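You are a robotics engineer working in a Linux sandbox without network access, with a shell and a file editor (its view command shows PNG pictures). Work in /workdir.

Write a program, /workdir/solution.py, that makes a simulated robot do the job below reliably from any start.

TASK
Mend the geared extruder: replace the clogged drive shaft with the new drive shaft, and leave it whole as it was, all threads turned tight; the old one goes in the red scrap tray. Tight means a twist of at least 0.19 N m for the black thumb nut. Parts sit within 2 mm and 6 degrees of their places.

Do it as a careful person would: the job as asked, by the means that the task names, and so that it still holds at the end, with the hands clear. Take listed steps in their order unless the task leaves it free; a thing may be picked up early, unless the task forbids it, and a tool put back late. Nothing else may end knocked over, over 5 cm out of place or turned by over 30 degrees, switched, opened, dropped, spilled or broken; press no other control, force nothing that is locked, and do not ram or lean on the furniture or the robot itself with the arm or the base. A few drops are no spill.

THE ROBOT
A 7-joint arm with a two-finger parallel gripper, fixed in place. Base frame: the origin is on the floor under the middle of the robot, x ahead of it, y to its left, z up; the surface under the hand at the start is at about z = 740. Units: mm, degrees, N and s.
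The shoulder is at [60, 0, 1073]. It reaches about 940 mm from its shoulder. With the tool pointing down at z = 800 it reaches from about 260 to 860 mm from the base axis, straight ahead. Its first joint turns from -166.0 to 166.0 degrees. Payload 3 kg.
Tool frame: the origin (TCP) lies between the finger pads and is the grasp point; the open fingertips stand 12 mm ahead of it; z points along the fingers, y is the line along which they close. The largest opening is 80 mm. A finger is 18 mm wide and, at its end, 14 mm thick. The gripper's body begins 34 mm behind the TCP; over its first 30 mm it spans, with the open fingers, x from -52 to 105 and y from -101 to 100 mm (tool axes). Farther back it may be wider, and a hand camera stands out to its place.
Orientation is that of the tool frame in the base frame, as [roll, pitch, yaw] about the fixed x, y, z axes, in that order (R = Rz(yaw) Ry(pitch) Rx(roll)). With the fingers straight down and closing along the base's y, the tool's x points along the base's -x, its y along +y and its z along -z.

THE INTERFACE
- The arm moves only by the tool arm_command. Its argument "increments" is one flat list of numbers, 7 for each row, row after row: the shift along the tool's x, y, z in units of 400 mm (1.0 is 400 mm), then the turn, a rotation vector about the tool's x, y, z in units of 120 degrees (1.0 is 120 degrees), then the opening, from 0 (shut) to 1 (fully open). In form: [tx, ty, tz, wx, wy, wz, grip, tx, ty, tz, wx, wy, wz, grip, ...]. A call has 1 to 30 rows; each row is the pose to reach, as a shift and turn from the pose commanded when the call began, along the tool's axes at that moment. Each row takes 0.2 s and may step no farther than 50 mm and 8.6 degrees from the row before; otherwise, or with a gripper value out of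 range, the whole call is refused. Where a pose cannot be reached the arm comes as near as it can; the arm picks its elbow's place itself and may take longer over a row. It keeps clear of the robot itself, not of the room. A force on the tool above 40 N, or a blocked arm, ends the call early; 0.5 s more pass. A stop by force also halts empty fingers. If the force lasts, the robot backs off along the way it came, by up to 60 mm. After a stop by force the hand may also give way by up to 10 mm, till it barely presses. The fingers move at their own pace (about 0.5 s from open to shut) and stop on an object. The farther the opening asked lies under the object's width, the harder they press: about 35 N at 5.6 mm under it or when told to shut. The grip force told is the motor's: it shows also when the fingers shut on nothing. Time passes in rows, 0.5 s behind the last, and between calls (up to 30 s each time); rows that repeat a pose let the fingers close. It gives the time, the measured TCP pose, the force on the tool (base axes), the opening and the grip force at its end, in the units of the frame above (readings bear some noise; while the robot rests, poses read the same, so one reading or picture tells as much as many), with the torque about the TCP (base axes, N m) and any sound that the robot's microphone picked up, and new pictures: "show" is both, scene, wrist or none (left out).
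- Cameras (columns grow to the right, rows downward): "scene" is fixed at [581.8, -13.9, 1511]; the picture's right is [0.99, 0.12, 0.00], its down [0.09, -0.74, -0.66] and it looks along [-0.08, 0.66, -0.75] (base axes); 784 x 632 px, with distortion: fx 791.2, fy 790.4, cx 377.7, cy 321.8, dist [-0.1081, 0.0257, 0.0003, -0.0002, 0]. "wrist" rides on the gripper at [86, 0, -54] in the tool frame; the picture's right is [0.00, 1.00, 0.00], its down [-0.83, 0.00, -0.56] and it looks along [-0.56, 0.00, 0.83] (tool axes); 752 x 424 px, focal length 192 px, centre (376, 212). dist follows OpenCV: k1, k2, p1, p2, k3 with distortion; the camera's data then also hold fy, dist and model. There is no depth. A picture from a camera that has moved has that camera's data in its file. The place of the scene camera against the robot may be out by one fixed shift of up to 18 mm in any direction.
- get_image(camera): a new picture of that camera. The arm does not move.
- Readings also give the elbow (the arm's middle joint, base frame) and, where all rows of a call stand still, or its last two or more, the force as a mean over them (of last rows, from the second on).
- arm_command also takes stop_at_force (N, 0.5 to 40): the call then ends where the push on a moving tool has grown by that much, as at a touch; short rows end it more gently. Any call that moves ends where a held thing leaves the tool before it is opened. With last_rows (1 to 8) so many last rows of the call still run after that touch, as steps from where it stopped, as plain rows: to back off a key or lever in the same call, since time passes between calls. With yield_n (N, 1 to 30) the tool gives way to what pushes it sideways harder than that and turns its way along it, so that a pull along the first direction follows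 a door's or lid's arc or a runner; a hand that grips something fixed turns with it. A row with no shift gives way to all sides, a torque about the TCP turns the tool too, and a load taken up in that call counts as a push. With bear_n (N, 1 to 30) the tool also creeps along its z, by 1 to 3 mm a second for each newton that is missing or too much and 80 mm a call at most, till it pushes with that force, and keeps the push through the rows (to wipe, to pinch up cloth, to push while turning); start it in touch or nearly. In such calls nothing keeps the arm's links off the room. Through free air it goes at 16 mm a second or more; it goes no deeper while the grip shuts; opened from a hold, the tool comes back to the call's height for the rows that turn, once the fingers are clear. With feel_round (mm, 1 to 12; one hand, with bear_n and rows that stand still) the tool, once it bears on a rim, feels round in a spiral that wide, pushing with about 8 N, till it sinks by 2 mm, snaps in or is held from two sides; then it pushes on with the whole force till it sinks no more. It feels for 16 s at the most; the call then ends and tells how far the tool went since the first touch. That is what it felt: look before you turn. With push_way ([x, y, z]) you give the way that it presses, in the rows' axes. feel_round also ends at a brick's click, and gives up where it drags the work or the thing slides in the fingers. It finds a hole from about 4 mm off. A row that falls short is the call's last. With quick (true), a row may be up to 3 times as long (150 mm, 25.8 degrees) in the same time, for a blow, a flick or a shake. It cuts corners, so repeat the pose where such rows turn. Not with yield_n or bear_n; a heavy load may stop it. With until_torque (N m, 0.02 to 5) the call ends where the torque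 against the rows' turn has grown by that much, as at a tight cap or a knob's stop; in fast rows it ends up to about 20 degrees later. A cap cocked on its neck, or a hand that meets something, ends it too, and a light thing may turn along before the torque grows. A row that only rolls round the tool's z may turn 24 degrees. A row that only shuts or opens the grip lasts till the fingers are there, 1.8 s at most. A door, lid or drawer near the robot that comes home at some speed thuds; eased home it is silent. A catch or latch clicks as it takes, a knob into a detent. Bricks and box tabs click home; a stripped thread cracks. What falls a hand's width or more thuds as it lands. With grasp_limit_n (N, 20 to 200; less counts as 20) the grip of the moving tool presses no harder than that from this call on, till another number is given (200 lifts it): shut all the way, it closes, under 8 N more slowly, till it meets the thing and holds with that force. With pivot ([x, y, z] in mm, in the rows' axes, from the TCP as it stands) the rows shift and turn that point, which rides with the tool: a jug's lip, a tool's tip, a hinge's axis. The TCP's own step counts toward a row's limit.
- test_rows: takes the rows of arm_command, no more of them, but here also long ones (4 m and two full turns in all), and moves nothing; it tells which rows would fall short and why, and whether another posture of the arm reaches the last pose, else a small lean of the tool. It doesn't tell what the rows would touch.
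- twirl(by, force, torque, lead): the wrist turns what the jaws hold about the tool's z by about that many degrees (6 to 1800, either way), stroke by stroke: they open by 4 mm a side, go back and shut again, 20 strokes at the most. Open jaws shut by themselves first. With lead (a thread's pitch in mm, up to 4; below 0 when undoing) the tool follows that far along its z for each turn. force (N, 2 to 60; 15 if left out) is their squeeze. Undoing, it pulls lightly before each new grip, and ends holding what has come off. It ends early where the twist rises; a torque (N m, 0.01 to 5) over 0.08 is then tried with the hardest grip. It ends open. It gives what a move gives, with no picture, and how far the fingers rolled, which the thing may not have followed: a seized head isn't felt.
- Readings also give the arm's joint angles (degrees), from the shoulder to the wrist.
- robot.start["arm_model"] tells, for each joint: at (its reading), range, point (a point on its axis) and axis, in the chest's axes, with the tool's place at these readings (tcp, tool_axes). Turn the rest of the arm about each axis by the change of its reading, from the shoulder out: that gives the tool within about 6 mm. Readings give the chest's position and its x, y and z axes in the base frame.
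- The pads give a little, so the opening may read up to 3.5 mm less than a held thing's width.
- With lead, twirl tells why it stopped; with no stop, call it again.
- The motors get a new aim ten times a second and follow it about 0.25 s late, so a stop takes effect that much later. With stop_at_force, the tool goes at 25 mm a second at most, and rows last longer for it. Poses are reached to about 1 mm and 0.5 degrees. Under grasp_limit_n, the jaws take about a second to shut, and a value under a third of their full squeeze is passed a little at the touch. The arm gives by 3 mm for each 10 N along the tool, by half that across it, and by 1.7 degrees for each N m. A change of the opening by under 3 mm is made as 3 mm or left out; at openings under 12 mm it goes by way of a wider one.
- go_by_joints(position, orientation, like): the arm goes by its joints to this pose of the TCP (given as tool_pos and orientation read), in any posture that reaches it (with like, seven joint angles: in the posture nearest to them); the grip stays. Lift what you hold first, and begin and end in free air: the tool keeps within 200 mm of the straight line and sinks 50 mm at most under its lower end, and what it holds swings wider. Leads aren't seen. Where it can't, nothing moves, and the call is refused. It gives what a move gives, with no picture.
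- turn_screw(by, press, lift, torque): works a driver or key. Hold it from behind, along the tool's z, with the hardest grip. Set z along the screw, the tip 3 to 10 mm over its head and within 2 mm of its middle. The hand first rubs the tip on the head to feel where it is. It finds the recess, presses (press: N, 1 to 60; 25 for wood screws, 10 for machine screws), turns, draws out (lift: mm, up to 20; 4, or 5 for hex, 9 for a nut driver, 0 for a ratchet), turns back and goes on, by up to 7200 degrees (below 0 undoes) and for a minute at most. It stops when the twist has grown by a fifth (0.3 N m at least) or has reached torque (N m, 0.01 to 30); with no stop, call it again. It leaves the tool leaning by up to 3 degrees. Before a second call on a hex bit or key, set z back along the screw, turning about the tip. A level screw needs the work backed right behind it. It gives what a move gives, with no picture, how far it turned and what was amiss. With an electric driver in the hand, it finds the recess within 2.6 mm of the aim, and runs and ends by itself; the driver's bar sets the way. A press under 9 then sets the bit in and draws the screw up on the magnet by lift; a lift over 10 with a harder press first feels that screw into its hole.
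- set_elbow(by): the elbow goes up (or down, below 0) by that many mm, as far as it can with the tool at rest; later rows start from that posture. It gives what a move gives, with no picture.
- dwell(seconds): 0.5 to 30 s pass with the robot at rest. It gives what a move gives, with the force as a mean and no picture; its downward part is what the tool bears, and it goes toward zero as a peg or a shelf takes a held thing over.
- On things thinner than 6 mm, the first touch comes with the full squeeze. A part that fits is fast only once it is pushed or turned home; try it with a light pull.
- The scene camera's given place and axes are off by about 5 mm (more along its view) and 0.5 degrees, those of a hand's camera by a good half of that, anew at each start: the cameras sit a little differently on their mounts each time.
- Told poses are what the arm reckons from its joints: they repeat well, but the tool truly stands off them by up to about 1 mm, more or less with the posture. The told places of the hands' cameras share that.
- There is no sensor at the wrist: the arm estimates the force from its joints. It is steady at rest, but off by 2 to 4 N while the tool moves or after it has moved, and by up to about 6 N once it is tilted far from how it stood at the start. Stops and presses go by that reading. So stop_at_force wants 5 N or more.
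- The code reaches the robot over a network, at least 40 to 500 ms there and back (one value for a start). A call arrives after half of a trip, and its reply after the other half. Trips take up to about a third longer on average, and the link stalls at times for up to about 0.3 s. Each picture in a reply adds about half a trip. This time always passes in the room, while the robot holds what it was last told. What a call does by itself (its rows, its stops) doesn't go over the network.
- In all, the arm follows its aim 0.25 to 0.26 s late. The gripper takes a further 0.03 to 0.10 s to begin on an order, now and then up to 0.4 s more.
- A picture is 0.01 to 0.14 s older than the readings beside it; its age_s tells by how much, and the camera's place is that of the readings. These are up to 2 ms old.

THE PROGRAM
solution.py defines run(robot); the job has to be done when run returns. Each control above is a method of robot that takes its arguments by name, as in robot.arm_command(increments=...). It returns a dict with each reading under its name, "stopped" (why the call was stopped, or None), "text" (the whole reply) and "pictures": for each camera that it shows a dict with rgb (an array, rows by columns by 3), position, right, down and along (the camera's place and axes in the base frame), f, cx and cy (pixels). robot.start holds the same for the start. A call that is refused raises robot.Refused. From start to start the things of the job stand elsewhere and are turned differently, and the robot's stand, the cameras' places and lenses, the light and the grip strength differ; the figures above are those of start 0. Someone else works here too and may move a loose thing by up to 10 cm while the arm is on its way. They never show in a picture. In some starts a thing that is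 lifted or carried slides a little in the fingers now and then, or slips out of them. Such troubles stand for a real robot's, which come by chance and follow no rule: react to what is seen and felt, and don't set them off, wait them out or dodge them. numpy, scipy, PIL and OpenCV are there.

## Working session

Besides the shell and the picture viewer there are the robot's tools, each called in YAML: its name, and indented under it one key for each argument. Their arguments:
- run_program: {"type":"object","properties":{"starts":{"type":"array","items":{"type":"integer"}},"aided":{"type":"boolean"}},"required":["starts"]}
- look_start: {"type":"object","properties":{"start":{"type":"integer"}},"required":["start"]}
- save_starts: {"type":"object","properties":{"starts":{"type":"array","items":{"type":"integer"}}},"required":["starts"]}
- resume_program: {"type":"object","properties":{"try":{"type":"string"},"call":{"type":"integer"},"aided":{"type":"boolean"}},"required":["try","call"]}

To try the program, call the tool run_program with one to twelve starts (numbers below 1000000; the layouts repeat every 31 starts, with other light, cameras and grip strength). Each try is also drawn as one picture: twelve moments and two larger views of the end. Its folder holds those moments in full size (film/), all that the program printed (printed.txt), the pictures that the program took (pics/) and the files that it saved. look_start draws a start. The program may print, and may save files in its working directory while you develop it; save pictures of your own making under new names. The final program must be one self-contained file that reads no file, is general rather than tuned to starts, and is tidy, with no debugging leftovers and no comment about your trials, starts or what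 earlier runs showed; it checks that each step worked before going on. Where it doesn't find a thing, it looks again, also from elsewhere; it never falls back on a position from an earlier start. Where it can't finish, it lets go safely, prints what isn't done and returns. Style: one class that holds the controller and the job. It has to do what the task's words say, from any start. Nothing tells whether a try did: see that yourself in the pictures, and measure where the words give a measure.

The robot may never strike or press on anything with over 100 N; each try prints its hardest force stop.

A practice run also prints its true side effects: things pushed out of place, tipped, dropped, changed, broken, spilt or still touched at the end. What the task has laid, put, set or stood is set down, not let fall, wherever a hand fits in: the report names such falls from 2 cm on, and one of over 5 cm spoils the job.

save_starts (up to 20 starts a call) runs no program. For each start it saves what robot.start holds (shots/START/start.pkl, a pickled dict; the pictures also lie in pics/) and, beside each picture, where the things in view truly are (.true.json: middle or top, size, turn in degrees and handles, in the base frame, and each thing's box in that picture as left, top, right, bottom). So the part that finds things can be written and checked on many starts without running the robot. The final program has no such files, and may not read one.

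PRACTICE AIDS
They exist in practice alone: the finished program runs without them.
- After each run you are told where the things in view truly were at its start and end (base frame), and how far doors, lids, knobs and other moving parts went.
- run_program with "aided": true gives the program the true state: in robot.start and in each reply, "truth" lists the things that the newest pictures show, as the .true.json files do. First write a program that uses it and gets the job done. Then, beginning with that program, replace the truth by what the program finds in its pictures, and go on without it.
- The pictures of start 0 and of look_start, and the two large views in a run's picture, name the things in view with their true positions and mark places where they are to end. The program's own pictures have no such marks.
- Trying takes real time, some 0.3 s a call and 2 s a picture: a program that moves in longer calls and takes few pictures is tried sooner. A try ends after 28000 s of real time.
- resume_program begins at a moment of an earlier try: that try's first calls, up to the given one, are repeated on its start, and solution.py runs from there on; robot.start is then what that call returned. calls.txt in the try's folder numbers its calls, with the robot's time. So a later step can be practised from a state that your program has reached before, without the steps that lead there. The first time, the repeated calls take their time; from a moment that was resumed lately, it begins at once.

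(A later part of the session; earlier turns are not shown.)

```bash
cd /workdir; cat src/a_geometry.py src/b_parts.py
```

```text
"""Replace the clogged drive shaft of the geared extruder.

Lengths are in mm and angles in degrees. Poses are 4 x 4 matrices in the base frame. The
extruder's own frame lies on the table under the drive shaft, with x toward the hot end and
y toward the motor. Each loose part's frame lies in the middle of its underside.
"""
from contextlib import suppress
from functools import cache
from itertools import dropwhile, product
from operator import itemgetter
from types import SimpleNamespace

import cv2
import numpy as np
from numpy.linalg import inv, norm
from scipy.optimize import least_squares
from scipy.spatial.transform import Rotation
from scipy.stats import gmean

LIGHT, YELLOW, GREEN, RED, PINK, ANY = range(6)
FIRST = itemgetter(0)
UP = np.array([0.0, 0.0, 1.0])
DOWN = np.diag([-1.0, 1.0, -1.0, 1.0])
TABLE_HEIGHT = 740.0
TIGHT_TWIST = 0.35
HEX_PLAY = 10.0
HOVER = 36.0
SPARE_OPENING = 14.0


# ---------------------------------------------------------------- poses

def shift(x=0.0, y=0.0, z=0.0):
    pose = np.eye(4)
    pose[:3, 3] = x, y, z
    return pose


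def turn(x=0.0, y=0.0, z=0.0):
    """The pose that turns by this rotation vector."""
    pose = np.eye(4)
    pose[:3, :3] = Rotation.from_rotvec([x, y, z], degrees=True).as_matrix()
    return pose


def apply(pose, points):
    return np.asarray(points, float) @ pose[:3, :3].T + pose[:3, 3]


def rotvec(pose):
    return Rotation.from_matrix(pose[:3, :3]).as_rotvec(degrees=True)


def bearing(vector):
    return np.degrees(np.arctan2(vector[1], vector[0]))


def wrap(angle, period=360.0):
    return (angle + period / 2) % period - period / 2


def lean(pose):
    """How far the pose's z axis leans from straight up."""
    return np.degrees(np.arccos(np.clip(pose[2, 2], -1, 1)))


def grid(xs, ys, zs=(0,)):
    return np.array(list(product(xs, ys, zs)), float)


# ---------------------------------------------------------------- shapes

def circle(radius, x=0.0, y=0.0, corners=20, start=0.0):
    angles = np.radians(start + np.arange(corners) * 360 / corners)
    return np.c_[x + radius * np.cos(angles), y + radius * np.sin(angles)]


def box(x0, x1, y0, y1, radius=0.0):
    """A rectangle's outline, anticlockwise, with rounded corners."""
    middles = [(x1 - radius, y1 - radius), (x0 + radius, y1 - radius),
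               (x0 + radius, y0 + radius), (x1 - radius, y0 + radius)]
    if not radius:
        return np.array(middles, float)
    return np.vstack([circle(radius, x, y, 12, 90 * i)[:4] for i, (x, y) in enumerate(middles)])


def cogs(count, root, tip, profile, start=0.0):
    """A toothed outline. The profile gives a tooth's corners as (part of a pitch, at the tip)."""
    corners = [(start + (i + at) * 360 / count, tip if out else root)
               for i in range(count) for at, out in profile]
    return np.vstack([circle(radius, corners=1, start=angle) for angle, radius in corners])


def sides(outline, spacing):
    """Points along an outline at z = 0, with the way it runs and its outward normal there."""
    rows = []
    for a, b in zip(outline, np.roll(outline, -1, 0)):
        count = max(1, round(norm(b - a) / spacing))
        x, y = (b - a) / norm(b - a)
        rows += [[*(a + (b - a) * (i + 0.5) / count), 0, x, y, 0, y, -x, 0] for i in range(count)]
    return np.array(rows)


def shape(edges=(), solids=(), skin=(), spots=()):
    """What is known of a thing's form.

    edges: rows of point, tangent, the normals of the two faces that meet there, colour channel,
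        contrast (+1: more of the colour inside, -1: less, 0: either), whether it is a marking,
        and the size of the detail that it belongs to
    solids: convex bodies, each as rows of outward normal and offset
    skin: points on the surface
    spots: rows of a point, the way it faces (zero: all ways), a colour channel (LIGHT stands
        for black) and whether that colour shows there
    """
    return SimpleNamespace(edges=np.reshape(edges, (-1, 16)), solids=list(solids),
                           skin=np.reshape(skin, (-1, 3)), spots=np.reshape(spots, (-1, 8)))


def edge_rows(points, tangents, first, second, *labels):
    columns = [np.broadcast_to(v, points.shape) for v in (points, tangents, first, second)]
    return np.hstack(columns + [np.tile(labels, (len(points), 1))])


def marking(outline, z, channel, contrast, facing=1, detail=np.inf):
    """An outline on a flat face that looks up (facing 1) or down (-1)."""
    at, way, out = np.split(sides(outline, 5), 3, axis=1)
    return shape(edge_rows(at + z * UP, way, facing * UP, out, channel, contrast, 1, detail))


def prism(outline, z0, z1, channel=None, contrast=0, spacing=6.0):
    """A convex body. With a channel, its silhouette is looked for in pictures."""
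    at, way, out = np.split(sides(outline, spacing), 3, axis=1)
    normals = sides(outline, np.inf)[:, 6:]
    corners = np.c_[outline, np.zeros(len(outline))]
    planes = np.vstack([np.c_[normals, np.sum(normals * corners, 1)], [*UP, z1], [*-UP, -z0]])
    count = max(1, round((z1 - z0) / min(spacing, 4)))
    rim, middle = np.vstack([at, corners]), corners.mean(0)
    skin = [rim + z * UP for z in np.linspace(z0, z1, count // 3 + 2)]
    skin += [middle + (at[::2] - middle) * part + z1 * UP for part in (0.2, 0.6)]
    edges = []
    if channel is not None:
        edges = [edge_rows(at + z * UP, way, side * UP, out, channel, contrast, 0, np.inf)
                 for z, side in ((z0, -1), (z1, 1))]
        edges += [edge_rows(corners + z * UP, UP, np.roll(normals, 1, 0), normals,
                            channel, contrast, 0, np.inf)
                  for z in z0 + (np.arange(count) + 0.5) * (z1 - z0) / count]
    return shape(np.vstack(edges) if edges else (), [planes], np.vstack(skin))


def spots(channel, points, facing=0.0, shows=True):
    ways = np.broadcast_to(facing, np.shape(points))
    return shape(spots=[[*point, *way, channel, shows] for point, way in zip(points, ways)])


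def ring(radius, z, count):
    return np.c_[circle(radius, corners=count), np.full(count, z)]


def join(*shapes):
    return shape(np.vstack([s.edges for s in shapes]), [body for s in shapes for body in s.solids],
                 np.vstack([s.skin for s in shapes]), np.vstack([s.spots for s in shapes]))


def placed(thing, pose):
    """The shape as it stands at a pose."""
    rotation = pose[:3, :3]
    edges, colours = thing.edges.copy(), thing.spots.copy()
    edges[:, :12] = (edges[:, :12].reshape(-1, 3) @ rotation.T).reshape(-1, 12)
    edges[:, :3] += pose[:3, 3]
    colours[:, :6] = np.c_[apply(pose, colours[:, :3]), colours[:, 3:6] @ rotation.T]
    solids = [np.c_[body[:, :3] @ rotation.T, body[:, 3] + body[:, :3] @ rotation.T @ pose[:3, 3]]
              for body in thing.solids]
    return shape(edges, solids, apply(pose, thing.skin), colours)


def hidden(points, eye, solids):
    """Which points a solid hides from the eye."""
    planes, firsts = np.vstack(solids), np.cumsum([0] + [len(body) for body in solids[:-1]])
    rate = planes[:, :3] @ (points - eye).T
    reach = (planes[:, 3] - 0.3 - planes[:, :3] @ eye)[:, None] / np.where(rate, rate, 1e-9)
    enters = np.maximum.reduceat(np.where(rate < 0, reach, 0), firsts)
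    leaves = np.minimum.reduceat(np.where(rate < 0, 1, reach), firsts)
    return (enters < leaves).any(0)


def gaps(points, solids):
    """About how far each point lies outside the nearest solid."""
    planes, firsts = np.vstack(solids), np.cumsum([0] + [len(body) for body in solids[:-1]])
    return np.maximum.reduceat(planes[:, :3] @ points.T - planes[:, 3:], firsts).min(0)


def gap(first, second):
    """About how far two shapes are apart."""
    return min(gaps(first.skin, second.solids).min(), gaps(second.skin, first.solids).min())


def lowest(thing, pose):
    return apply(pose, thing.skin)[:, 2].min()


# ---------------------------------------------------------------- the things of the job

GEAR = join(
    prism(circle(30), 0, 11.4),
    prism(circle(11), 11.4, 25, LIGHT),
    marking(circle(11), 25, LIGHT, 0),
    marking(circle(3.8, corners=12), 0, ANY, 0, facing=-1),
    *[marking(cogs(39, 28.3, 31.9, [(-0.33, 0), (-0.11, 1), (0.11, 1), (0.33, 0)], 90),
              z, LIGHT, 1, facing, detail=2.3) for z, facing in ((11.4, 1), (0, -1))],
    *[marking(circle(5.86, x, y, 14), z, LIGHT, -1, facing)
      for x, y in circle(19.35, 0, 0, 6, 30) for z, facing in ((11.4, 1), (0, -1))])

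NUT = join(
    shape(prism(cogs(12, 12.3, 13.5, [(-0.41, 0), (-0.08, 1), (0.08, 1), (0.41, 0)]),
                4.9, 14.7, LIGHT, -1, spacing=10).edges),
    prism(circle(12.7), 4.9, 14.7),
    prism(circle(8), 0, 4.9),
    marking(circle(4.95, corners=16), 14.7, YELLOW, 1),
    marking(circle(8, corners=16), 0, ANY, 0, facing=-1),
    marking(circle(2.7, corners=12), 0, ANY, 0, facing=-1),
    spots(LIGHT, ring(8.5, 12, 6)))

COVER = join(
    prism(box(-76, 76, -15.9, 15.9, 9), 0.8, 9.4, GREEN, 1),
    *[marking(circle(radius), 10, GREEN, contrast, detail=2)
      for radius, contrast in ((10.65, -1), (9.05, 1), (5.55, -1))],
    *[marking(circle(3.6, x, corners=12), 10, GREEN, -1, detail=5) for x in (-61.5, 61.5)],
    spots(GREEN, grid((-45, -20, 20, 45), (-6, 6), [8])))


def shaft_form(*rim):
    return join(prism(circle(3.95, corners=12), 0, 9.9, ANY, spacing=3),
                prism(circle(8.9, corners=24), 9.9, 27.8, *rim, spacing=3),
                prism(circle(3.9, corners=24), 27.8, 69, ANY, spacing=3),
                spots(YELLOW, [*grid([0], [0], (45, 55, 65)), *ring(18, 19, 4)], shows=False))


# The new shaft's hob is brass all over; the old one's wears a band of pink clog.
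NEW_SHAFT = join(shaft_form(YELLOW, 1), spots(YELLOW, grid((-4, 4), (-4, 4), (13, 25))))
OLD_SHAFT = join(shaft_form(ANY), spots(YELLOW, ring(6.5, 27.8, 6), UP),
                 spots(PINK, ring(8.9, 19, 12), ring(1, 0, 12)))

TRAY = join(
    shape(prism(box(-39, 39, -58.5, 58.5, 6), 0, 27, RED, 1).edges),
    prism(box(-39, 39, -58.5, 58.5), 0, 3),
    *[prism(box(x, x + 3, -58.5, 58.5), 0, 27) for x in (-39, 36)],
    *[prism(box(-39, 39, y, y + 3), 0, 27) for y in (-58.5, 55.5)],
    spots(RED, grid((-25, 25), (-45, 0, 45), (15,))))

# Base plate, block, idler, motor, pinion, hot end, and the two pillars with their studs.
BODY = join(
    prism(box(-84.5, 84.5, -44.3, 69.4), 0, 7.4, LIGHT, -1, spacing=10),
    prism(box(-76, 76, -34, 16), 7, 25),
    prism(circle(11, 0, -22, 8), 25, 38),
    prism(box(-21, 21, 19, 61), 7, 55),
    prism(circle(9.5, 0, 40.5, 8), 55, 76),
    prism(box(76, 126, -12, 12), 0, 45),
    prism(box(-106, -76, -10, 10), 0, 8),
    *[prism(box(x, x + 26, -25, 16), 25, 46) for x in (-76, 50)],
    *[prism(circle(3, x, corners=6), 46, 67) for x in (-61.5, 61.5)])

WHOLE = join(BODY, placed(GEAR, shift(z=56)), placed(COVER, shift(z=46)),
             *[placed(NUT, shift(x, 0, 56)) for x in (-61.5, 61.5)],
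             shape(solids=placed(OLD_SHAFT, shift(z=16)).solids))
WHOLE.spots = spots(GREEN, grid((-43, 43), (-8, 8), (54,))).spots

# The tool's height when the fingertips stand on the big gear's disc.
ON_GEAR_DISC = 79.4

# The instruction card leans back behind the motor. The hand keeps in front of its whole plane.
CARD = placed(shape(marking(box(-210, 210, 0, 282), 0, LIGHT, 1).edges,
                    prism(box(-600, 600, 0, 300), -200, 0, spacing=600).solids), turn(x=70))

# Where loose things may lie, in the extruder's frame.
BENCH = (-300, 262, -315, 220)


@cache
def fingers(opening, margin=0.0):
    """The fingers and the gripper's body in the tool frame, with a margin round them."""
    inner, side = opening / 2, margin / 2
    body = prism(box(-32 - margin, 32 + margin, -101 - margin, 101 + margin), -110, margin - 34)
    jaws = [prism(box(-9 - side, 9 + side, inner, inner + thick + side), z0, z1)
            for thick, z0, z1 in ((15, -4, 12), (25, -34, -4))]
    return join(body, *jaws, *[placed(jaw, turn(z=180)) for jaw in jaws])


@cache
def hand(opening, margin):
    """The fingers, the body, the camera and the wrist."""
    camera = prism(box(-52 - margin, 105 + margin, -24 - margin, 24 + margin), -110, margin - 45)
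    wrist = prism(circle(55 + margin, corners=8), -260, -110, spacing=25)
    return join(fingers(opening, margin), camera, wrist)


def grips(width, x, heights, yaws, tilts=(0,), backs=(0,), cost=0):
    """Ways to grip a part: their cost, the tool's pose in the part's frame and the part's width."""
    return [(cost + 4 * heights.index(z) + abs(tilt) + back,
             turn(z=yaw) @ shift(x, 0, z) @ DOWN @ turn(y=tilt) @ shift(z=-back), width)
            for z, yaw, tilt, back in product(heights, yaws, tilts, backs)]


def tumbles(tilts, step, yaws=(0,), least=0.01):
    """Attitudes that lean by these tilts, to all sides in steps of about so many degrees."""
    return [turn(z=way) @ turn(y=tilt) @ turn(z=yaw) for tilt, yaw in product(tilts, yaws)
            for way in np.arange(0, 360, step / max(np.sin(np.radians(tilt)), least))]


def loose(name, form, period=0, clarity=0.65, seat=None, berth=(0, -150), perches=(0,), rests=(),
          falls=(), holds=()):
    """A loose thing.

    period: the turn about its z after which it is the same; 0 if it is round
    clarity: the score of a good match in a picture
    seat: its place in the extruder's frame
    berth: where it is best set aside, so that no part is carried over another
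    perches: the heights at which it can rest on or over its seat
    rests, falls: how else than upright it can lie on the table, and how anywhere after a fall
    holds: how it can be gripped

    It also carries where it was last seen (pose), whether it has to be looked for (lost),
    how often a step with it went wrong (mishaps) and whether it is fitted and checked (home).
    """
    return SimpleNamespace(**locals(), pose=None, lost=False, mishaps=0, home=False)


def make_gear():
    around = range(0, 360, 15)
    return loose("big gear", GEAR, 120, seat=shift(z=56), berth=(0, -205), perches=(0, 19),
                 falls=tumbles((1, 15, 30, 90, 150, 165, 179), 15, (0, 20, 40)),
                 holds=grips(22, 0, (25,), around, (0, 15, -15))
                 + grips(63, 0, (5,), around, (63, 76, 127, 140, 153), (0, 4, 8)))


def make_nut(side, x):
    around = range(0, 360, 15)
    return loose(f"{side} thumb nut", NUT, 30, clarity=0.55, seat=shift(x, 0, 56),
                 berth=(2.4 * x, -110), perches=(0, 6),
                 falls=tumbles((1, 30, 60, 90, 120, 150, 179), 30),
                 holds=grips(27, 0, (14, 17), around)
                 + grips(27, 0, (10,), around, (20, -20, 40, -40, 63, 76, 90, -76, 115), (4, 8))
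                 + grips(27, 0, (-1.5,), around, (153, 160, 170)))


def make_cover():
    holds = [hold for cost, x in ((0, 36), (20, -36), (30, 58), (30, -58), (40, 10))
             for hold in grips(32, x, (13,), (0, 180), (0, 15, -15), (0, 2, 4), cost)]
    rolled = [(cost + 2 * abs(roll), shift(z=5) @ turn(x=roll) @ shift(z=-5) @ pose, width)
              for cost, pose, width in holds for roll in (0, 12, -12, 24, -24)]
    return loose("bearing cover", COVER, 180, seat=shift(z=46), berth=(0, -105),
                 falls=tumbles((1, 7, 14, 21), 6, least=1) + tumbles((15, 30), 6, (90,), least=1),
                 holds=rolled)


def make_shaft(kind, form):
    around, across = range(0, 360, 15), (45, 63, 76, 90, 104, 120)
    return loose(f"{kind} drive shaft", form, clarity=0.45, seat=shift(z=16),
                 rests=[shift(-26, 0, 9) @ turn(y=90)], falls=tumbles(range(1, 142, 10), 10),
                 holds=grips(7.5, 0, (56, 61, 48), around, (0, 8, -8, 16, -16, 24, -24))
                 + grips(7.5, 0, (56, 64, 47, 38), around, across, (0, 4, 8))
                 + grips(7.5, 0, (56, 64, 47, 38), around, np.negative(across), (0, 4, 8), 50)
                 + grips(18, 0, (19,), around, (*across, *np.negative(across)), (0, 4, 8), 70))


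class ExtruderMender:
    """The controller and the job.

    An InterruptedError is a mishap after which a step is tried again; a RuntimeError ends the job.
    """

    def __init__(self, robot):
        self.robot = robot
        self.shoulder = np.add(robot.start["chest position"], robot.start["arm_model"]["point"][0])
        self.mount = np.zeros(6)
        self.frame = self.held = self.grip = self.width = None
        self.failed_grips, self.crowding = [], []
        self.jaws = 80.0
        self.note(robot.start)
        self.aim = self.tool

        self.gear, self.cover = make_gear(), make_cover()
        self.nuts = [make_nut("left", -61.5), make_nut("right", 61.5)]
        self.old, self.new = make_shaft("clogged", OLD_SHAFT), make_shaft("new", NEW_SHAFT)
        self.tray, self.card = loose("scrap tray", TRAY, 180, perches=()), loose("card", CARD)
        self.stack = [self.new, self.cover, *self.nuts, self.gear]
        self.things = [*self.stack, self.old, self.tray, self.card]
```

```bash
cd /workdir; cat src/c_see.py src/d_move.py
```

```text
    # ------------------------------------------------------------ pictures

    def view(self, picture, tool=None):
        """A picture with its camera, split into brightness and four colour channels."""
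        told = np.eye(4)
        told[:3] = np.transpose([picture[key] for key in ("right", "down", "along", "position")])
        rgb = cv2.GaussianBlur(picture["rgb"].astype(np.float32), (0, 0), 0.6)
        logs = np.log(rgb + 8)
        sample = logs[::4, ::4].reshape(-1, 3)
        logs -= np.median(sample - sample.mean(1, keepdims=True), 0) + np.median(sample)
        r, g, b = cv2.split(logs)
        colours = cv2.merge([logs.max(2),
                             np.clip(np.minimum(r, g) - b - np.maximum(g - r, 0), 0.1, 0.7),
                             np.clip(g - np.maximum(r, b), 0.05, 0.5),
                             np.clip(r - np.maximum(g, b), 0.35, 1.0),
                             np.clip(np.minimum(r, b) - g, 0.08, 0.3)])
        return SimpleNamespace(
            told=told, tool=tool, rgb=rgb, colours=colours, slopes={}, dist=picture.get("dist"),
            focus=np.array([picture["f"], picture.get("fy", picture["f"])]),
            centre=np.array([picture["cx"], picture["cy"]]) - 0.5,
            size=np.array(rgb.shape[1::-1]),
            blocks=[] if tool is None else placed(fingers(round(self.opening)), tool).solids)

    def look(self, camera="wrist"):
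        picture = self.robot.get_image(camera=camera)["pictures"][camera]
        return self.view(picture, self.tool if camera == "wrist" else None)

    def camera(self, view, mount=None):
        """The camera's pose. The wrist camera's is corrected by how it really sits on the hand."""
        if view.tool is None:
            return view.told
        mount = self.mount if mount is None else mount
        return shift(*view.tool[:3, :3] @ mount[:3]) @ view.told @ turn(*mount[3:])

    def project(self, view, points, mount=None):
        camera = self.camera(view, mount)
        local = (points - camera[:3, 3]) @ camera[:3, :3]
        xy = local[..., :2] / np.maximum(local[..., 2:], 1)
        if view.dist is not None:
            square = np.minimum((xy * xy).sum(-1, keepdims=True), 1)
            xy = xy * (1 + view.dist[0] * square + view.dist[1] * square ** 2)
        return xy * view.focus + view.centre

    def outline(self, form, pose, view, others, finest):
        """The edges that should show, without detail of under so many pixels.

        Gives their points, outward normals in the picture, channels and contrasts.
        """
        thing, eye = placed(form, pose), self.camera(view)[:3, 3]
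        edges = thing.edges
        rays, at = eye - edges[:, :3], self.project(view, edges[:, :3])
        first, second = ((rays * edges[:, i:i + 3]).sum(1) > 0 for i in (6, 9))
        edges = edges[np.where(edges[:, 14] > 0, first, first != second)
                      & (edges[:, 15] * view.focus[0] > finest * norm(rays, axis=1))
                      & ((at > 2) & (at < view.size - 3)).all(1)]
        edges = edges[~hidden(edges[:, :3], eye, [*thing.solids, *view.blocks, *others])]
        points = edges[:, :3]
        outward = edges[:, 9:12] + edges[:, 6:9] * (1 - edges[:, 14:15])
        along, out = (self.project(view, points + 0.1 * way) - self.project(view, points)
                      for way in (edges[:, 3:6], outward))
        normals = along[:, ::-1] * [1, -1] / np.maximum(norm(along, axis=1, keepdims=True), 1e-9)
        normals *= np.sign((normals * out).sum(1, keepdims=True))
        return points, normals, edges[:, 12].astype(int), edges[:, 13]

    @staticmethod
    def pixels(view, at):
        """The row and column indices of these places in a picture."""
        return [np.clip(at[..., i] + 0.5, 0, view.size[i] - 1).astype(int) for i in (1, 0)]

    def agreement(self, view, at, normals, channels, contrasts, blur):
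        """How well the picture's edges at these places lie as expected, from 0 to 1."""
        if blur not in view.slopes:
            smooth = cv2.GaussianBlur(view.colours, (0, 0), blur)
            slope = np.stack([np.gradient(smooth, axis=1), np.gradient(smooth, axis=0)], -1)
            steepest = norm(slope, axis=-1).argmax(-1)[..., None, None]
            slope = np.concatenate([slope, np.take_along_axis(slope, steepest, 2)], 2)
            slope /= np.sqrt((slope ** 2).sum(-1, keepdims=True) + (0.04 / (blur + 0.5)) ** 2)
            slope[[0, -1]] = slope[:, [0, -1]] = 0
            view.slopes[blur] = slope
        slopes = view.slopes[blur][(*self.pixels(view, at), channels)]
        rise = np.einsum("...i,...i", slopes, normals)
        return np.square(rise * rise) * (rise * contrasts <= 0)

    def tinted(self, form, pose, offsets, views, share=0.3):
        """For each shift of a pose, whether two pictures (or the only one) show its colours."""
        if not len(form.spots):
            return np.ones(len(offsets), bool)
        points, ways = apply(pose, form.spots[:, :3]), form.spots[:, 3:6] @ pose[:3, :3].T
        channels, wanted = form.spots[:, 6].astype(int), form.spots[:, 7] > 0
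        least, votes = np.array([-0.3, 0.2, 0.12, 0.5, 0.13])[channels], 0
        for view in views:
            at = self.project(view, points + offsets[:, None])
            strong = view.colours[(*self.pixels(view, at), channels)] > least
            shows = (strong != (channels == LIGHT)) & ((at > 0) & (at < view.size)).all(-1)
            rays = self.camera(view)[:3, 3] - points.mean(0) - offsets
            due = wanted & (rays @ ways.T >= 0.6 * np.outer(norm(rays, axis=1), norm(ways, axis=1)))
            votes += ((shows & due).sum(1) > share * due.sum(1)) & ((shows & ~wanted).sum(1) < 3)
        return votes >= min(2, len(views))

    def search(self, form, poses, offsets, views, others, blur):
        """Try each pose at each shift. Gives the best of every 40 mm tile, best first."""
        tiles = np.unique(np.rint(offsets / 40), axis=0, return_inverse=True)[1].ravel()
        found = []
        for pose in poses:
            likely = self.tinted(form, pose, offsets, views)
            for tile in np.unique(tiles[likely]):
                group = offsets[likely & (tiles == tile)]
                middle, worth = group.mean(0), 0
                for view in views:
                    edges = self.outline(form, shift(*middle) @ pose, view, others, 6 * blur)
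                    points, *looks = (column[::len(column) // 120 + 1] for column in edges)
                    at = self.project(view, points + (group - middle)[:, None])
                    worth += self.agreement(view, at, *looks, blur).sum(1) / (len(points) + 10)
                found.append((worth.max(), shift(*group[worth.argmax()]) @ pose))
        return [pose for _, pose in sorted(found, key=FIRST, reverse=True)]

    def matches(self, form, pose, view, others, reach):
        """Pair the expected edge points with the picture's edges within so many pixels.

        Gives the points in the thing's frame, their normals, where they are seen, their weights
        and their channels.
        """
        points, normals, *looks = self.outline(form, pose, view, others, 1.4 * reach)
        if not len(points):
            return points, normals, normals, np.zeros(0), looks[0]
        steps = np.arange(-reach - 1, reach + 1.01, 0.5)
        expected = self.project(view, points)
        at = expected + steps[:, None, None] * normals
        profile = cv2.remap(view.rgb, at.astype(np.float32), None, cv2.INTER_CUBIC,
                            borderMode=cv2.BORDER_REPLICATE)
        rise = norm(profile[2:] - profile[:-2], axis=2)
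        agree = self.agreement(view, at[2:-2], normals, *looks, 0.7)
        agree *= (rise[1:-1] >= rise[2:]) & (rise[1:-1] > rise[:-2]) & (agree > 0.15)
        nearness = np.exp(-0.5 * (steps[2:-2, None] / reach) ** 2)
        best, each = (agree * np.sqrt(rise[1:-1]) * nearness).argmax(0), np.arange(len(points))
        a, b, c = (rise[best + i, each] for i in range(3))
        peak = np.clip(0.25 * (a - c) / np.minimum(a - 2 * b + c, -1e-6), -0.5, 0.5)
        seen = expected + (steps[best + 2] + peak)[:, None] * normals
        return apply(inv(pose), points), normals, seen, agree[best, each], looks[0]

    def fit(self, form, pose, views, others, slack, axes=None, reaches=(4, 2.5, 1.5)):
        """Bring a thing's edges onto those in the pictures. Gives a score from 0 to 1 and the pose.

        slack: how far the pose may be off along and about the axes (six values), and optionally
            how far the wrist camera's mount may be (six more), which is then corrected too
        """
        axes = shift(*pose[:3, 3]) if axes is None else axes
        slack, start, mount = np.r_[slack, np.zeros(12 - len(slack))], pose, self.mount

        def unpack(guess):
            change = np.zeros(12)
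            change[slack > 0] = guess * slack[slack > 0]
            moved = axes @ shift(*change[:3]) @ turn(*change[3:6]) @ inv(axes) @ start
            return moved, mount + change[6:]

        def misses(guess):
            moved, fitted = unpack(guess)
            return np.concatenate([
                ((self.project(view, apply(moved, points), fitted) - seen) * normals).sum(1)
                for view, (points, normals, seen, *_) in zip(views, pairs)])

        def cost(guess):
            scaled = weights * misses(guess) / (reach / 4)
            return np.r_[reach / 4 * np.sign(scaled) * np.sqrt(np.log1p(scaled ** 2)), 0.7 * guess]

        guess = np.zeros(np.count_nonzero(slack))
        for reach in reaches:
            pairs = [self.matches(form, pose, view, others, reach) for view in views]
            weights, channels = (np.concatenate([pair[i] for pair in pairs]) for i in (3, 4))
            guess = least_squares(cost, guess, max_nfev=15).x
            pose, self.mount = unpack(guess)
        counts = np.bincount(channels, minlength=1)
        scores = np.bincount(channels, weights * np.exp(-misses(guess) ** 2), 1) / (counts + 5)
        in_sight = counts.max() > 20 * len(views)
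        return (gmean(scores[counts > 4] + 0.01) if in_sight else 0.0), pose

    # ------------------------------------------------------------ moving

    def note(self, reply):
        """Keep the readings of a reply, and notice when the held part is gone."""
        self.tool = shift(*reply["tool_pos"])
        attitude = Rotation.from_euler("xyz", reply["orientation"], degrees=True)
        self.tool[:3, :3] = attitude.as_matrix()
        self.opening, self.stopped = reply["opening"], reply["stopped"] or ""
        self.last_joint = reply["joint angles"][-1]
        if self.held:
            part = self.held
            part.pose = self.tool @ inv(self.grip)
            if "left the tool" in self.stopped or self.opening < self.width / 3:
                self.held, part.lost = None, True
                raise InterruptedError(f"the {part.name} slipped out of the fingers")

    def order(self, control, aim=None, **arguments):
        """Call a control. The next rows start from its aim, or from where it stopped short."""
        reply = getattr(self.robot, control)(**arguments)
        try:
            self.note(reply)
        finally:
            reached = aim is not None and not self.stopped and "out of reach" not in reply["text"]
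            self.aim = aim if reached else self.tool
        return reply

    def rows(self, poses):
        steps = [inv(self.aim) @ pose for pose in poses]
        return [float(value) for step in steps
                for value in (*step[:3, 3] / 400, *rotvec(step) / 120, self.jaws / 80)]

    def azimuth(self, pose):
        return bearing(pose[:3, 3] - self.shoulder)

    def roll(self, pose):
        """About how the arm's last joint stands with the tool at this pose."""
        return wrap(self.azimuth(pose) - bearing(pose[:2, 1]) + 135) - 45

    def stretch(self, pose):
        """How long the arm is with the tool at this pose. It can't be over 807 mm."""
        wrist = pose[:3, 3] - 210 * pose[:3, 2] - self.shoulder
        along = wrist @ pose[:3, 2]
        return np.hypot(along, norm(wrist - along * pose[:3, 2]) - 88) + 88

    def path(self, start, goal, step):
        """Poses along the straight line, kept in reach and turning as the last joint allows."""
        roll = self.last_joint + wrap(self.roll(start) - self.last_joint)
        swing = wrap(self.azimuth(goal) - self.azimuth(start)) - self.roll(goal) + roll
        swing = wrap(swing) if abs(wrap(swing)) < 20 else swing
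        tilt = rotvec(inv(start) @ turn(z=-swing) @ goal)
        line = goal[:3, 3] - start[:3, 3]
        count = int(max(norm(line) / step, (abs(swing) + norm(tilt)) / 7.5)) + 1
        poses = []
        for share in np.arange(1, count + 1) / count:
            pose = turn(z=swing * share) @ start @ turn(*tilt * share)
            pose[:3, 3] = start[:3, 3] + line * share
            pose[:3, 3] -= max(0, self.stretch(pose) - 800) * turn(z=self.azimuth(pose))[:3, 0]
            poses.append(pose)
        return poses

    def follow(self, goal, step, **options):
        """Go straight toward a pose until it is reached or the arm stops short of it."""
        poses = self.path(self.aim, goal, step)
        for first in range(0, len(poses), 22):
            rows = poses[first:first + 22]
            self.order("arm_command", rows[-1], increments=self.rows(rows + rows[-1:]), **options)
            if self.aim is not rows[-1]:
                return

    def move(self, goal):
        """Go straight to a pose through free air."""
        if np.allclose(goal, self.aim, atol=1e-3):
            return
        self.follow(goal, 25 if self.held else 40)
        if self.stopped or norm(self.tool[:3, 3] - goal[:3, 3]) > 4:
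            self.aim = self.tool
            raise InterruptedError(self.stopped or "the arm fell short of a pose")

    def lower(self, goal, force=7):
        """Go down gently as far as a pose or a touch. Gives how far above the pose it ended."""
        self.follow(goal, 3, stop_at_force=force)
        return self.tool[2, 3] - goal[2, 3]

    def rise(self, height):
        self.move(shift(z=height) @ self.aim)

    def rise_clear(self):
        self.rise(max(0, TABLE_HEIGHT + 200 - self.tool[2, 3]))

    def set_jaws(self, opening):
        self.jaws = opening
        self.order("arm_command", self.aim, increments=self.rows([self.aim] * 3))

    def release(self):
        """Open the fingers and lift them off."""
        self.held = None
        self.set_jaws(self.width + SPARE_OPENING)
        self.rise(HOVER)

    # ------------------------------------------------------------ planning

    def surroundings(self, without=None):
        """The extruder and the loose things whose places are known, but for the held one."""
        known = [thing for thing in self.things if thing.pose is not None and not thing.lost]
        return join(placed(BODY, self.frame), *[placed(thing.form, thing.pose) for thing in known
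                                                if thing not in (without, self.held)])

    def is_free(self, tool, others, opening, margin, room=0.0):
        """Whether the hand keeps a margin to everything, and the held part this much room."""
        mine = hand(round(opening), margin)
        if lowest(mine, tool) < self.frame[2, 3] or gap(placed(mine, tool), others) < 0:
            return False
        if self.held and room:
            return gap(placed(self.held.form, tool @ inv(self.grip)), others) > room
        return True

    def in_reach(self, tool):
        """Whether the wrist is neither too far out nor too near, nor turned to the end."""
        return 290 < self.stretch(tool) < 798 and -196 < self.roll(tool) < 105

    def joints_allow(self, tool):
        """For a pose that leans much, ask the robot whether its joints go that far."""
        if lean(tool @ DOWN) < 20:
            return True
        poses = self.path(self.aim, tool, 40)
        rows = self.rows(poses[::-1][::len(poses) // 30 + 1][::-1])
        return "every row is in reach" in self.robot.test_rows(increments=rows)["text"]

    def choose(self, options, target=None, room=0.0):
        """The best of some options (cost, tool pose, opening) that is in reach and has room."""
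        others, ranked, refused = self.surroundings(target), [], set()
        for index, (cost, pose, _) in enumerate(options):
            if self.in_reach(pose):
                roll = self.roll(pose)
                cost += lean(pose @ DOWN) / 2 + abs(roll) / 15 + abs(roll - self.last_joint) / 20
                ranked += [(cost + 50 / (margin + 0.5), margin, index) for margin in (10, 5, 2, 0)]
        for _, margin, index in sorted(ranked):
            _, pose, opening = options[index]
            attitude = tuple(np.rint(rotvec(pose @ DOWN) / 5))
            if attitude not in refused and self.is_free(pose, others, opening, margin, room):
                if self.joints_allow(pose):
                    return pose, opening
                refused.add(attitude)
        raise InterruptedError("no pose of the hand is both in reach and clear")

    def clear_height(self, poses, others):
        """By how much these poses have to be raised to pass over everything."""
        sway = 0.1 * norm(self.held.form.skin - self.grip[:3, 3], axis=1).max() if self.held else 0
        height = 0
        for pose in poses:
            while height < 200 and not self.is_free(shift(z=height) @ pose, others,
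                                                    self.opening, 5, 5 + sway):
                height += 5
        return height

    def travel(self, goal):
        """Go up, across and down to a pose, no higher than is needed."""
        level = max(self.aim[2, 3], goal[2, 3])
        start, end = (shift(z=level - pose[2, 3]) @ pose for pose in (self.aim, goal))
        over = shift(z=self.clear_height([start] + self.path(start, end, 12), self.surroundings()))
        for pose in (over @ start, over @ end, goal):
            self.move(pose)

    def upright(self, x, y, z, yaw=0):
        """The tool pointing down at a place in the extruder's frame, its camera to the front."""
        return self.frame @ shift(x, y, z) @ turn(z=90 + yaw) @ DOWN

    def outward(self, azimuth, radius, height):
        """The tool pointing down at a place round the shoulder, its camera to the robot."""
        return shift(*self.shoulder[:2]) @ turn(z=azimuth) @ shift(radius, 0, height) @ DOWN

    def swing(self, goal, like):
        """Go to a pose by the joints, in a posture like this one. False if that is refused."""
        angles = Rotation.from_matrix(goal[:3, :3]).as_euler("xyz", degrees=True)
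        try:
            self.order("go_by_joints", position=goal[:3, 3].tolist(), orientation=angles.tolist(),
                       like=[float(angle) for angle in like])
        except self.robot.Refused:
            return False
        return True

    def unhook(self):
        """Get the forearm out from behind the stand's mast: swing back, fold, turn and unfold."""
        behind = (self.azimuth(self.tool) + more for more in (20, 35, 50, 65))
        if not any(self.swing(self.outward(azimuth, 400, 1100),
                              [min(azimuth, 160), -30, max(azimuth - 160, 0), 140, 0, 65, 0])
                   for azimuth in behind):
            raise RuntimeError("the arm can't leave its posture")
        fold = [(400, 1100), (380, 1250), (300, 1350), (200, 1380), (130, 1380), (90, 1380)]
        stops = [(170, *fold[0])] + [(180, *place) for place in fold]
        stops += [(azimuth, *fold[-1]) for azimuth in range(160, 79, -20)]
        for stop in stops + [(80, 200, 1380), (80, 300, 1300), (80, 400, 1100)]:
            self.follow(self.outward(*stop), 40)

    def swing_to(self, goal):
        """Go to a pose high over the table and take the ordinary posture, elbow up."""
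        like = [self.azimuth(goal), 0, 0, 110, 0, 70, 0]
        if not self.swing(goal, like):
            self.unhook()
            if not self.swing(goal, like):
                raise RuntimeError("the arm can't get to the extruder")
```

```bash
cd /workdir; cat src/e_find.py
```

```text
    # ------------------------------------------------------------ finding things

    def spot_extruder(self, view):
        """Look for the whole extruder anywhere in reach. Gives its frame, or None."""
        cells = grid(np.arange(-900, 960, 4), np.arange(-900, 900, 4), [TABLE_HEIGHT])
        cells = cells[np.abs(norm((cells - self.shoulder)[:, :2], axis=1) - 600) < 300]
        found = self.search(WHOLE, [turn(z=yaw) for yaw in range(0, 360, 8)], cells, [view], [], 2)
        fits = [self.fit(WHOLE, pose, [view], [], (8, 8, 8, 1, 1, 4), reaches=(6, 4, 2.5, 1.5))
                for pose in found[:6]]
        score, pose = max(fits, key=FIRST, default=(0, None))
        if score < 0.3:
            return None
        # Only the base plate tells the front from the back.
        fits = [self.fit(BODY, way, [view], placed(WHOLE, way).solids, (1, 1, 0, 0, 0, 0.5))
                for way in (pose, pose @ turn(z=180))]
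        score, pose = max(fits, key=FIRST)
        if score < 0.3:
            return None
        return shift(*pose[:2, 3], TABLE_HEIGHT) @ turn(z=bearing(pose[:2, 0]))

    def overviews(self):
        """The first picture of the scene, then new ones of both cameras with the arm elsewhere."""
        yield self.view(self.robot.start["pictures"]["scene"])
        first = self.azimuth(self.tool)
        for azimuth in sorted(range(-120, 121, 40), key=lambda azimuth: abs(azimuth - first)):
            self.swing_to(self.outward(azimuth, 520, TABLE_HEIGHT + 310))
            yield self.look()
            yield self.look("scene")

    def find_extruder(self):
        """Look for the extruder until a closer look bears a sighting out. Gives the close views."""
        for view in self.overviews():
            self.frame, self.mount = self.spot_extruder(view), np.zeros(6)
            if self.frame is not None:
                try:
                    return self.measure_extruder()
                except InterruptedError as mishap:
                    print(f"Mishap: {mishap}.")
                    self.rise_clear()
        raise RuntimeError("the extruder isn't to be seen")

    def fit_extruder(self, views, reaches):
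        """Fit the extruder's frame and the wrist camera's mount together."""
        slack = (4, 4, 0, 0, 0, 2, 3, 3, 10, 0.5, 0.5, 0.5)
        score, self.frame = self.fit(WHOLE, self.frame, views, [], slack, reaches=reaches)
        if score < 0.33:
            raise InterruptedError("the pictures of the extruder don't agree")

    def measure_extruder(self):
        """Fix the extruder's frame from several views and a touch. Gives the close views."""
        reach = norm((self.frame[:3, 3] - self.shoulder)[:2])
        self.swing_to(self.outward(self.azimuth(self.frame), reach - 170, TABLE_HEIGHT + 260))
        self.rise(-70)
        views = [self.look()]
        near = grid(np.arange(-45, 45, 2.5), np.arange(-45, 45, 2.5))
        turned = [self.frame @ turn(z=yaw) for yaw in (-3, 0, 3)]
        found = self.search(WHOLE, turned, near, views, [], 1.5)
        if not found:
            raise InterruptedError("the hand's camera doesn't see the extruder")
        self.frame = self.fit(WHOLE, found[0], views, [], (5, 5, 0, 0, 0, 3))[1]
        for place in ((20, 0, 125, -85), (-20, 0, 125, 85), (0, 20, 125)):
            self.move(self.upright(*place))
            views.append(self.look())
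        self.fit_extruder(views, (10, 6, 4, 2.5))
        self.jaws = 36
        self.move(self.upright(0, 0, 110))
        error = self.lower(self.upright(0, 0, ON_GEAR_DISC - 15)) - 15
        if not self.stopped:
            raise InterruptedError("the fingers don't feel the big gear")
        self.rise(HOVER)
        self.frame = shift(z=error) @ self.frame
        self.fit_extruder(views, (6, 4, 2.5, 1.5))
        return views[1:]

    def take_stock(self):
        """Find the extruder with its parts, and what stands round it."""
        views = self.find_extruder()
        for part in (self.gear, *self.nuts, self.cover, self.old):
            part.pose = self.frame @ part.seat
        self.find_card(views)
        for thing in (self.tray, self.new):
            score, pose = self.spot(thing, views)
            if score > 0.3 and lean(pose) < 3:
                thing.pose = pose
            thing.lost = thing.pose is None or score < 0.75

    def find_card(self, views):
        """Find the instruction card, if one stands behind the extruder."""
        behind = grid(range(-150, 151, 10), range(90, 280, 3)) @ self.frame[:3, :3].T
        others = self.surroundings().solids
        found = self.search(CARD, [self.frame @ turn(z=yaw) for yaw in range(-12, 13, 2)],
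                            behind, views[-1:], others, 2)
        fits = [self.fit(CARD, pose, views, others, (10, 5, 0, 0, 0, 2), reaches=(6, 4, 2.5))
                for pose in found[:6]]
        score, pose = max(fits, key=FIRST)
        self.card.pose = pose if score > 0.1 else None

    def best_fit(self, thing, poses, views):
        """Refine some guesses of a thing's pose. Gives the best one's score, about 1 if it is
        as good as usual, and the pose. A thing that stands upright stays so, at its height.
        """
        others, fits = self.surroundings(thing).solids, []
        for pose in poses:
            give = 0 if lean(pose) < 0.5 else 4 if len(views) > 1 else 0.5
            slack = (2 + give / 2, 2 + give / 2, give, 2 * give, 2 * give, 4 + give)
            middle = shift(*apply(pose, thing.form.skin.mean(0)))
            reaches = (6, 4, 2.5, 1.5) if give > 1 else (4, 2.5, 1.5)
            score, pose = self.fit(thing.form, pose, views, others, slack, middle, reaches)
            if self.plausible(thing, [pose], 1):
                coloured = self.tinted(thing.form, pose, np.zeros((1, 3)), views).all()
                fits.append((score / thing.clarity / (1 if coloured else 2), pose))
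        return max(fits, key=FIRST, default=(0, None))

    def confirm(self, thing, *views):
        """Whether a thing is within a few mm of where it was thought to be; refines its pose."""
        yaws = range(-16, 15, 4) if thing.period else [0]
        poses, near = [thing.pose @ turn(z=yaw) for yaw in yaws], grid(range(-7, 8), range(-7, 8))
        found = self.search(thing.form, poses, near, views, self.surroundings(thing).solids, 1)
        score, pose = self.best_fit(thing, [thing.pose] + found[:3], views)
        thing.lost = score < 0.3
        if not thing.lost:
            thing.pose = pose
        return not thing.lost

    def on_seat(self, part):
        """Whether a part was last seen on or right over its seat."""
        return (part.pose is not None and lean(part.pose) < 10
                and norm((self.frame @ part.seat - part.pose)[:2, 3]) < 4)

    def is_askew(self, part):
        """Whether a part was last seen other than upright on the table or on its seat."""
        if part.pose is None:
            return False
        raised = part.pose[2, 3] > self.frame[2, 3] + 3
        return lean(part.pose) > 3 or (raised and not self.on_seat(part))

    def cells(self, views, radius, step, heights):
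        """Places on and over the bench, this near to where the hand stood for some pictures."""
        xs, ys = np.arange(*BENCH[:2], step), np.arange(*BENCH[2:], step)
        cells = apply(self.frame, grid(xs, ys, heights))
        return cells[norm(cells[:, :2] - views[-1].tool[:2, 3], axis=1) < radius]

    def plausible(self, thing, poses, count):
        """The first so many distinct poses at which a thing isn't sunk in anything."""
        skin, others, kept = thing.form.skin, self.surroundings(thing).solids, []
        core, axis = (skin + skin.mean(0)) / 2, [(0, 0, 0), (0, 0, 40)]
        for pose in poses:
            if len(kept) == count:
                break
            repeats = any(norm(apply(pose - other, axis)) <= 9 for other in kept)
            if ((thing.period > 30 or not repeats)
                    and lowest(thing.form, pose) > self.frame[2, 3] - 7
                    and np.quantile(gaps(apply(pose, core), others), 0.2) > 0):
                kept.append(pose)
        return kept

    def spot(self, thing, views):
        """The score and pose of the best match of a thing at rest on the table or on its seat."""
        turns = [turn(z=yaw) for yaw in range(0, thing.period or 1, 6)]
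        poses = turns + [turn(z=yaw) @ rest for rest in thing.rests for yaw in range(0, 360, 8)]
        others = self.surroundings(thing).solids
        found = self.search(thing.form, poses, self.cells(views, 300, 2.5, [0]), views, others, 1.5)
        found = self.plausible(thing, found, 8)
        for height in thing.perches:
            poses = [self.frame @ shift(z=height) @ thing.seat @ pose for pose in turns]
            poses = self.search(thing.form, poses, np.zeros((1, 3)), views, others, 1.5) + poses
            found += self.plausible(thing, poses, 2)
        return self.best_fit(thing, found, views)

    def spot_fallen(self, part, views):
        """The score and pose of the best match of a part that lies anyhow and at any height."""
        coloured = part.form.spots[part.form.spots[:, 7] > 0]
        radius, step = (150, 4) if len(coloured) else (80, 5)
        cells, poses = self.cells(views, radius, step, np.arange(0, 90, step)), part.falls
        if len(coloured):
            # Whatever the part's attitude, one of its colours shows near the middle of its spots.
            cloud = join(*[spots(channel, grid(*[(-4, 4)] * 3)) for channel in set(coloured[:, 6])])
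            cells = cells[self.tinted(cloud, shift(), cells, views, 0.2)]
            poses = [pose @ shift(*-coloured[:, :3].mean(0)) for pose in poses]
        found = self.search(part.form, poses, cells, views, self.surroundings(part).solids, 2)
        return self.best_fit(part, self.plausible(part, found, 12), views)

    def survey(self, x, y):
        """Three pictures of a place on the bench, each from another side."""
        views = []
        for yaw in (70, -70, 0):
            stands = product(range(-90, 181, 30), (130, 160), (0, -20, 20), (0, -15))
            goal, _ = self.choose([
                (abs(back) / 3 + abs(more), self.upright(x, y - back, z, yaw + more) @ turn(y=tilt),
                 self.jaws) for back, z, more, tilt in stands])
            self.travel(goal)
            views.append(self.look())
        return views

    def seek(self, thing):
        """Look for a thing from above: where it last was, then all round the extruder."""
        places = [(0, -100), (0, 110), (-170, -80), (170, -80), (-170, 90), (170, 90), (0, -240)]
        if thing.pose is not None:
            places.insert(0, (inv(self.frame) @ thing.pose)[:2, 3])
        if not self.held:
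            self.jaws = 60
        for place in places:
            views = self.survey(*place)
            score, pose = self.spot(thing, views)
            if score < 0.8:
                other_score, other_pose = self.spot_fallen(thing, views)
                if other_score > score + 0.05:
                    score, pose = other_score, other_pose
            if score > 0.62:
                break
        else:
            raise RuntimeError(f"the {thing.name} isn't to be seen")
        if thing.period and thing.pose is not None:
            turned = bearing((inv(pose) @ thing.pose)[:2, 0])
            pose = pose @ turn(z=thing.period * round(turned / thing.period))
        thing.pose, thing.lost = pose, False
        for other in self.neighbours(thing, 15):
            self.confirm(other, *views)

    def neighbours(self, thing, distance):
        """The parts that lie off their seats within this distance of a thing, the nearest first."""
        body = placed(thing.form, thing.pose)
        apart = [(gap(placed(part.form, part.pose), body), part) for part in self.stack
                 if part not in (thing, self.held) and not part.lost and not self.on_seat(part)]
        return [part for space, part in sorted(apart, key=FIRST) if space < distance]

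    def check_grip(self):
        """See how the held part sits in the fingers: it may have slid or turned between them."""
        part, view = self.held, self.look()
        offsets = grid(range(-4, 5), [0], range(-8, 21)) @ self.tool[:3, :3].T
        turned = [self.tool @ turn(y=pitch) @ inv(self.grip) @ turn(z=yaw)
                  for pitch in range(-24, 25, 4)
                  for yaw in (range(0, 30, 6) if part.form is NUT else [0])]
        guesses = [part.pose] + self.search(part.form, turned, offsets, [view], [], 1)[:4]
        slack = (0.5, 0.2, 2, 0.3, 2, 3 if 0 < part.period < 180 else 0)
        fits = [self.fit(part.form, pose, [view], [], slack, self.tool) for pose in guesses]
        score, pose = max(fits, key=lambda item: item[0] + 0.04 * (item is fits[0])
                          - 0.03 * abs((inv(self.tool) @ item[1] @ self.grip)[0, 3]))
        moved = norm(apply(pose, part.form.skin) - apply(part.pose, part.form.skin), axis=1).max()
        if score > 0.25 and (part.period or moved > 2):
            part.pose, self.grip = pose, inv(pose) @ self.tool
```

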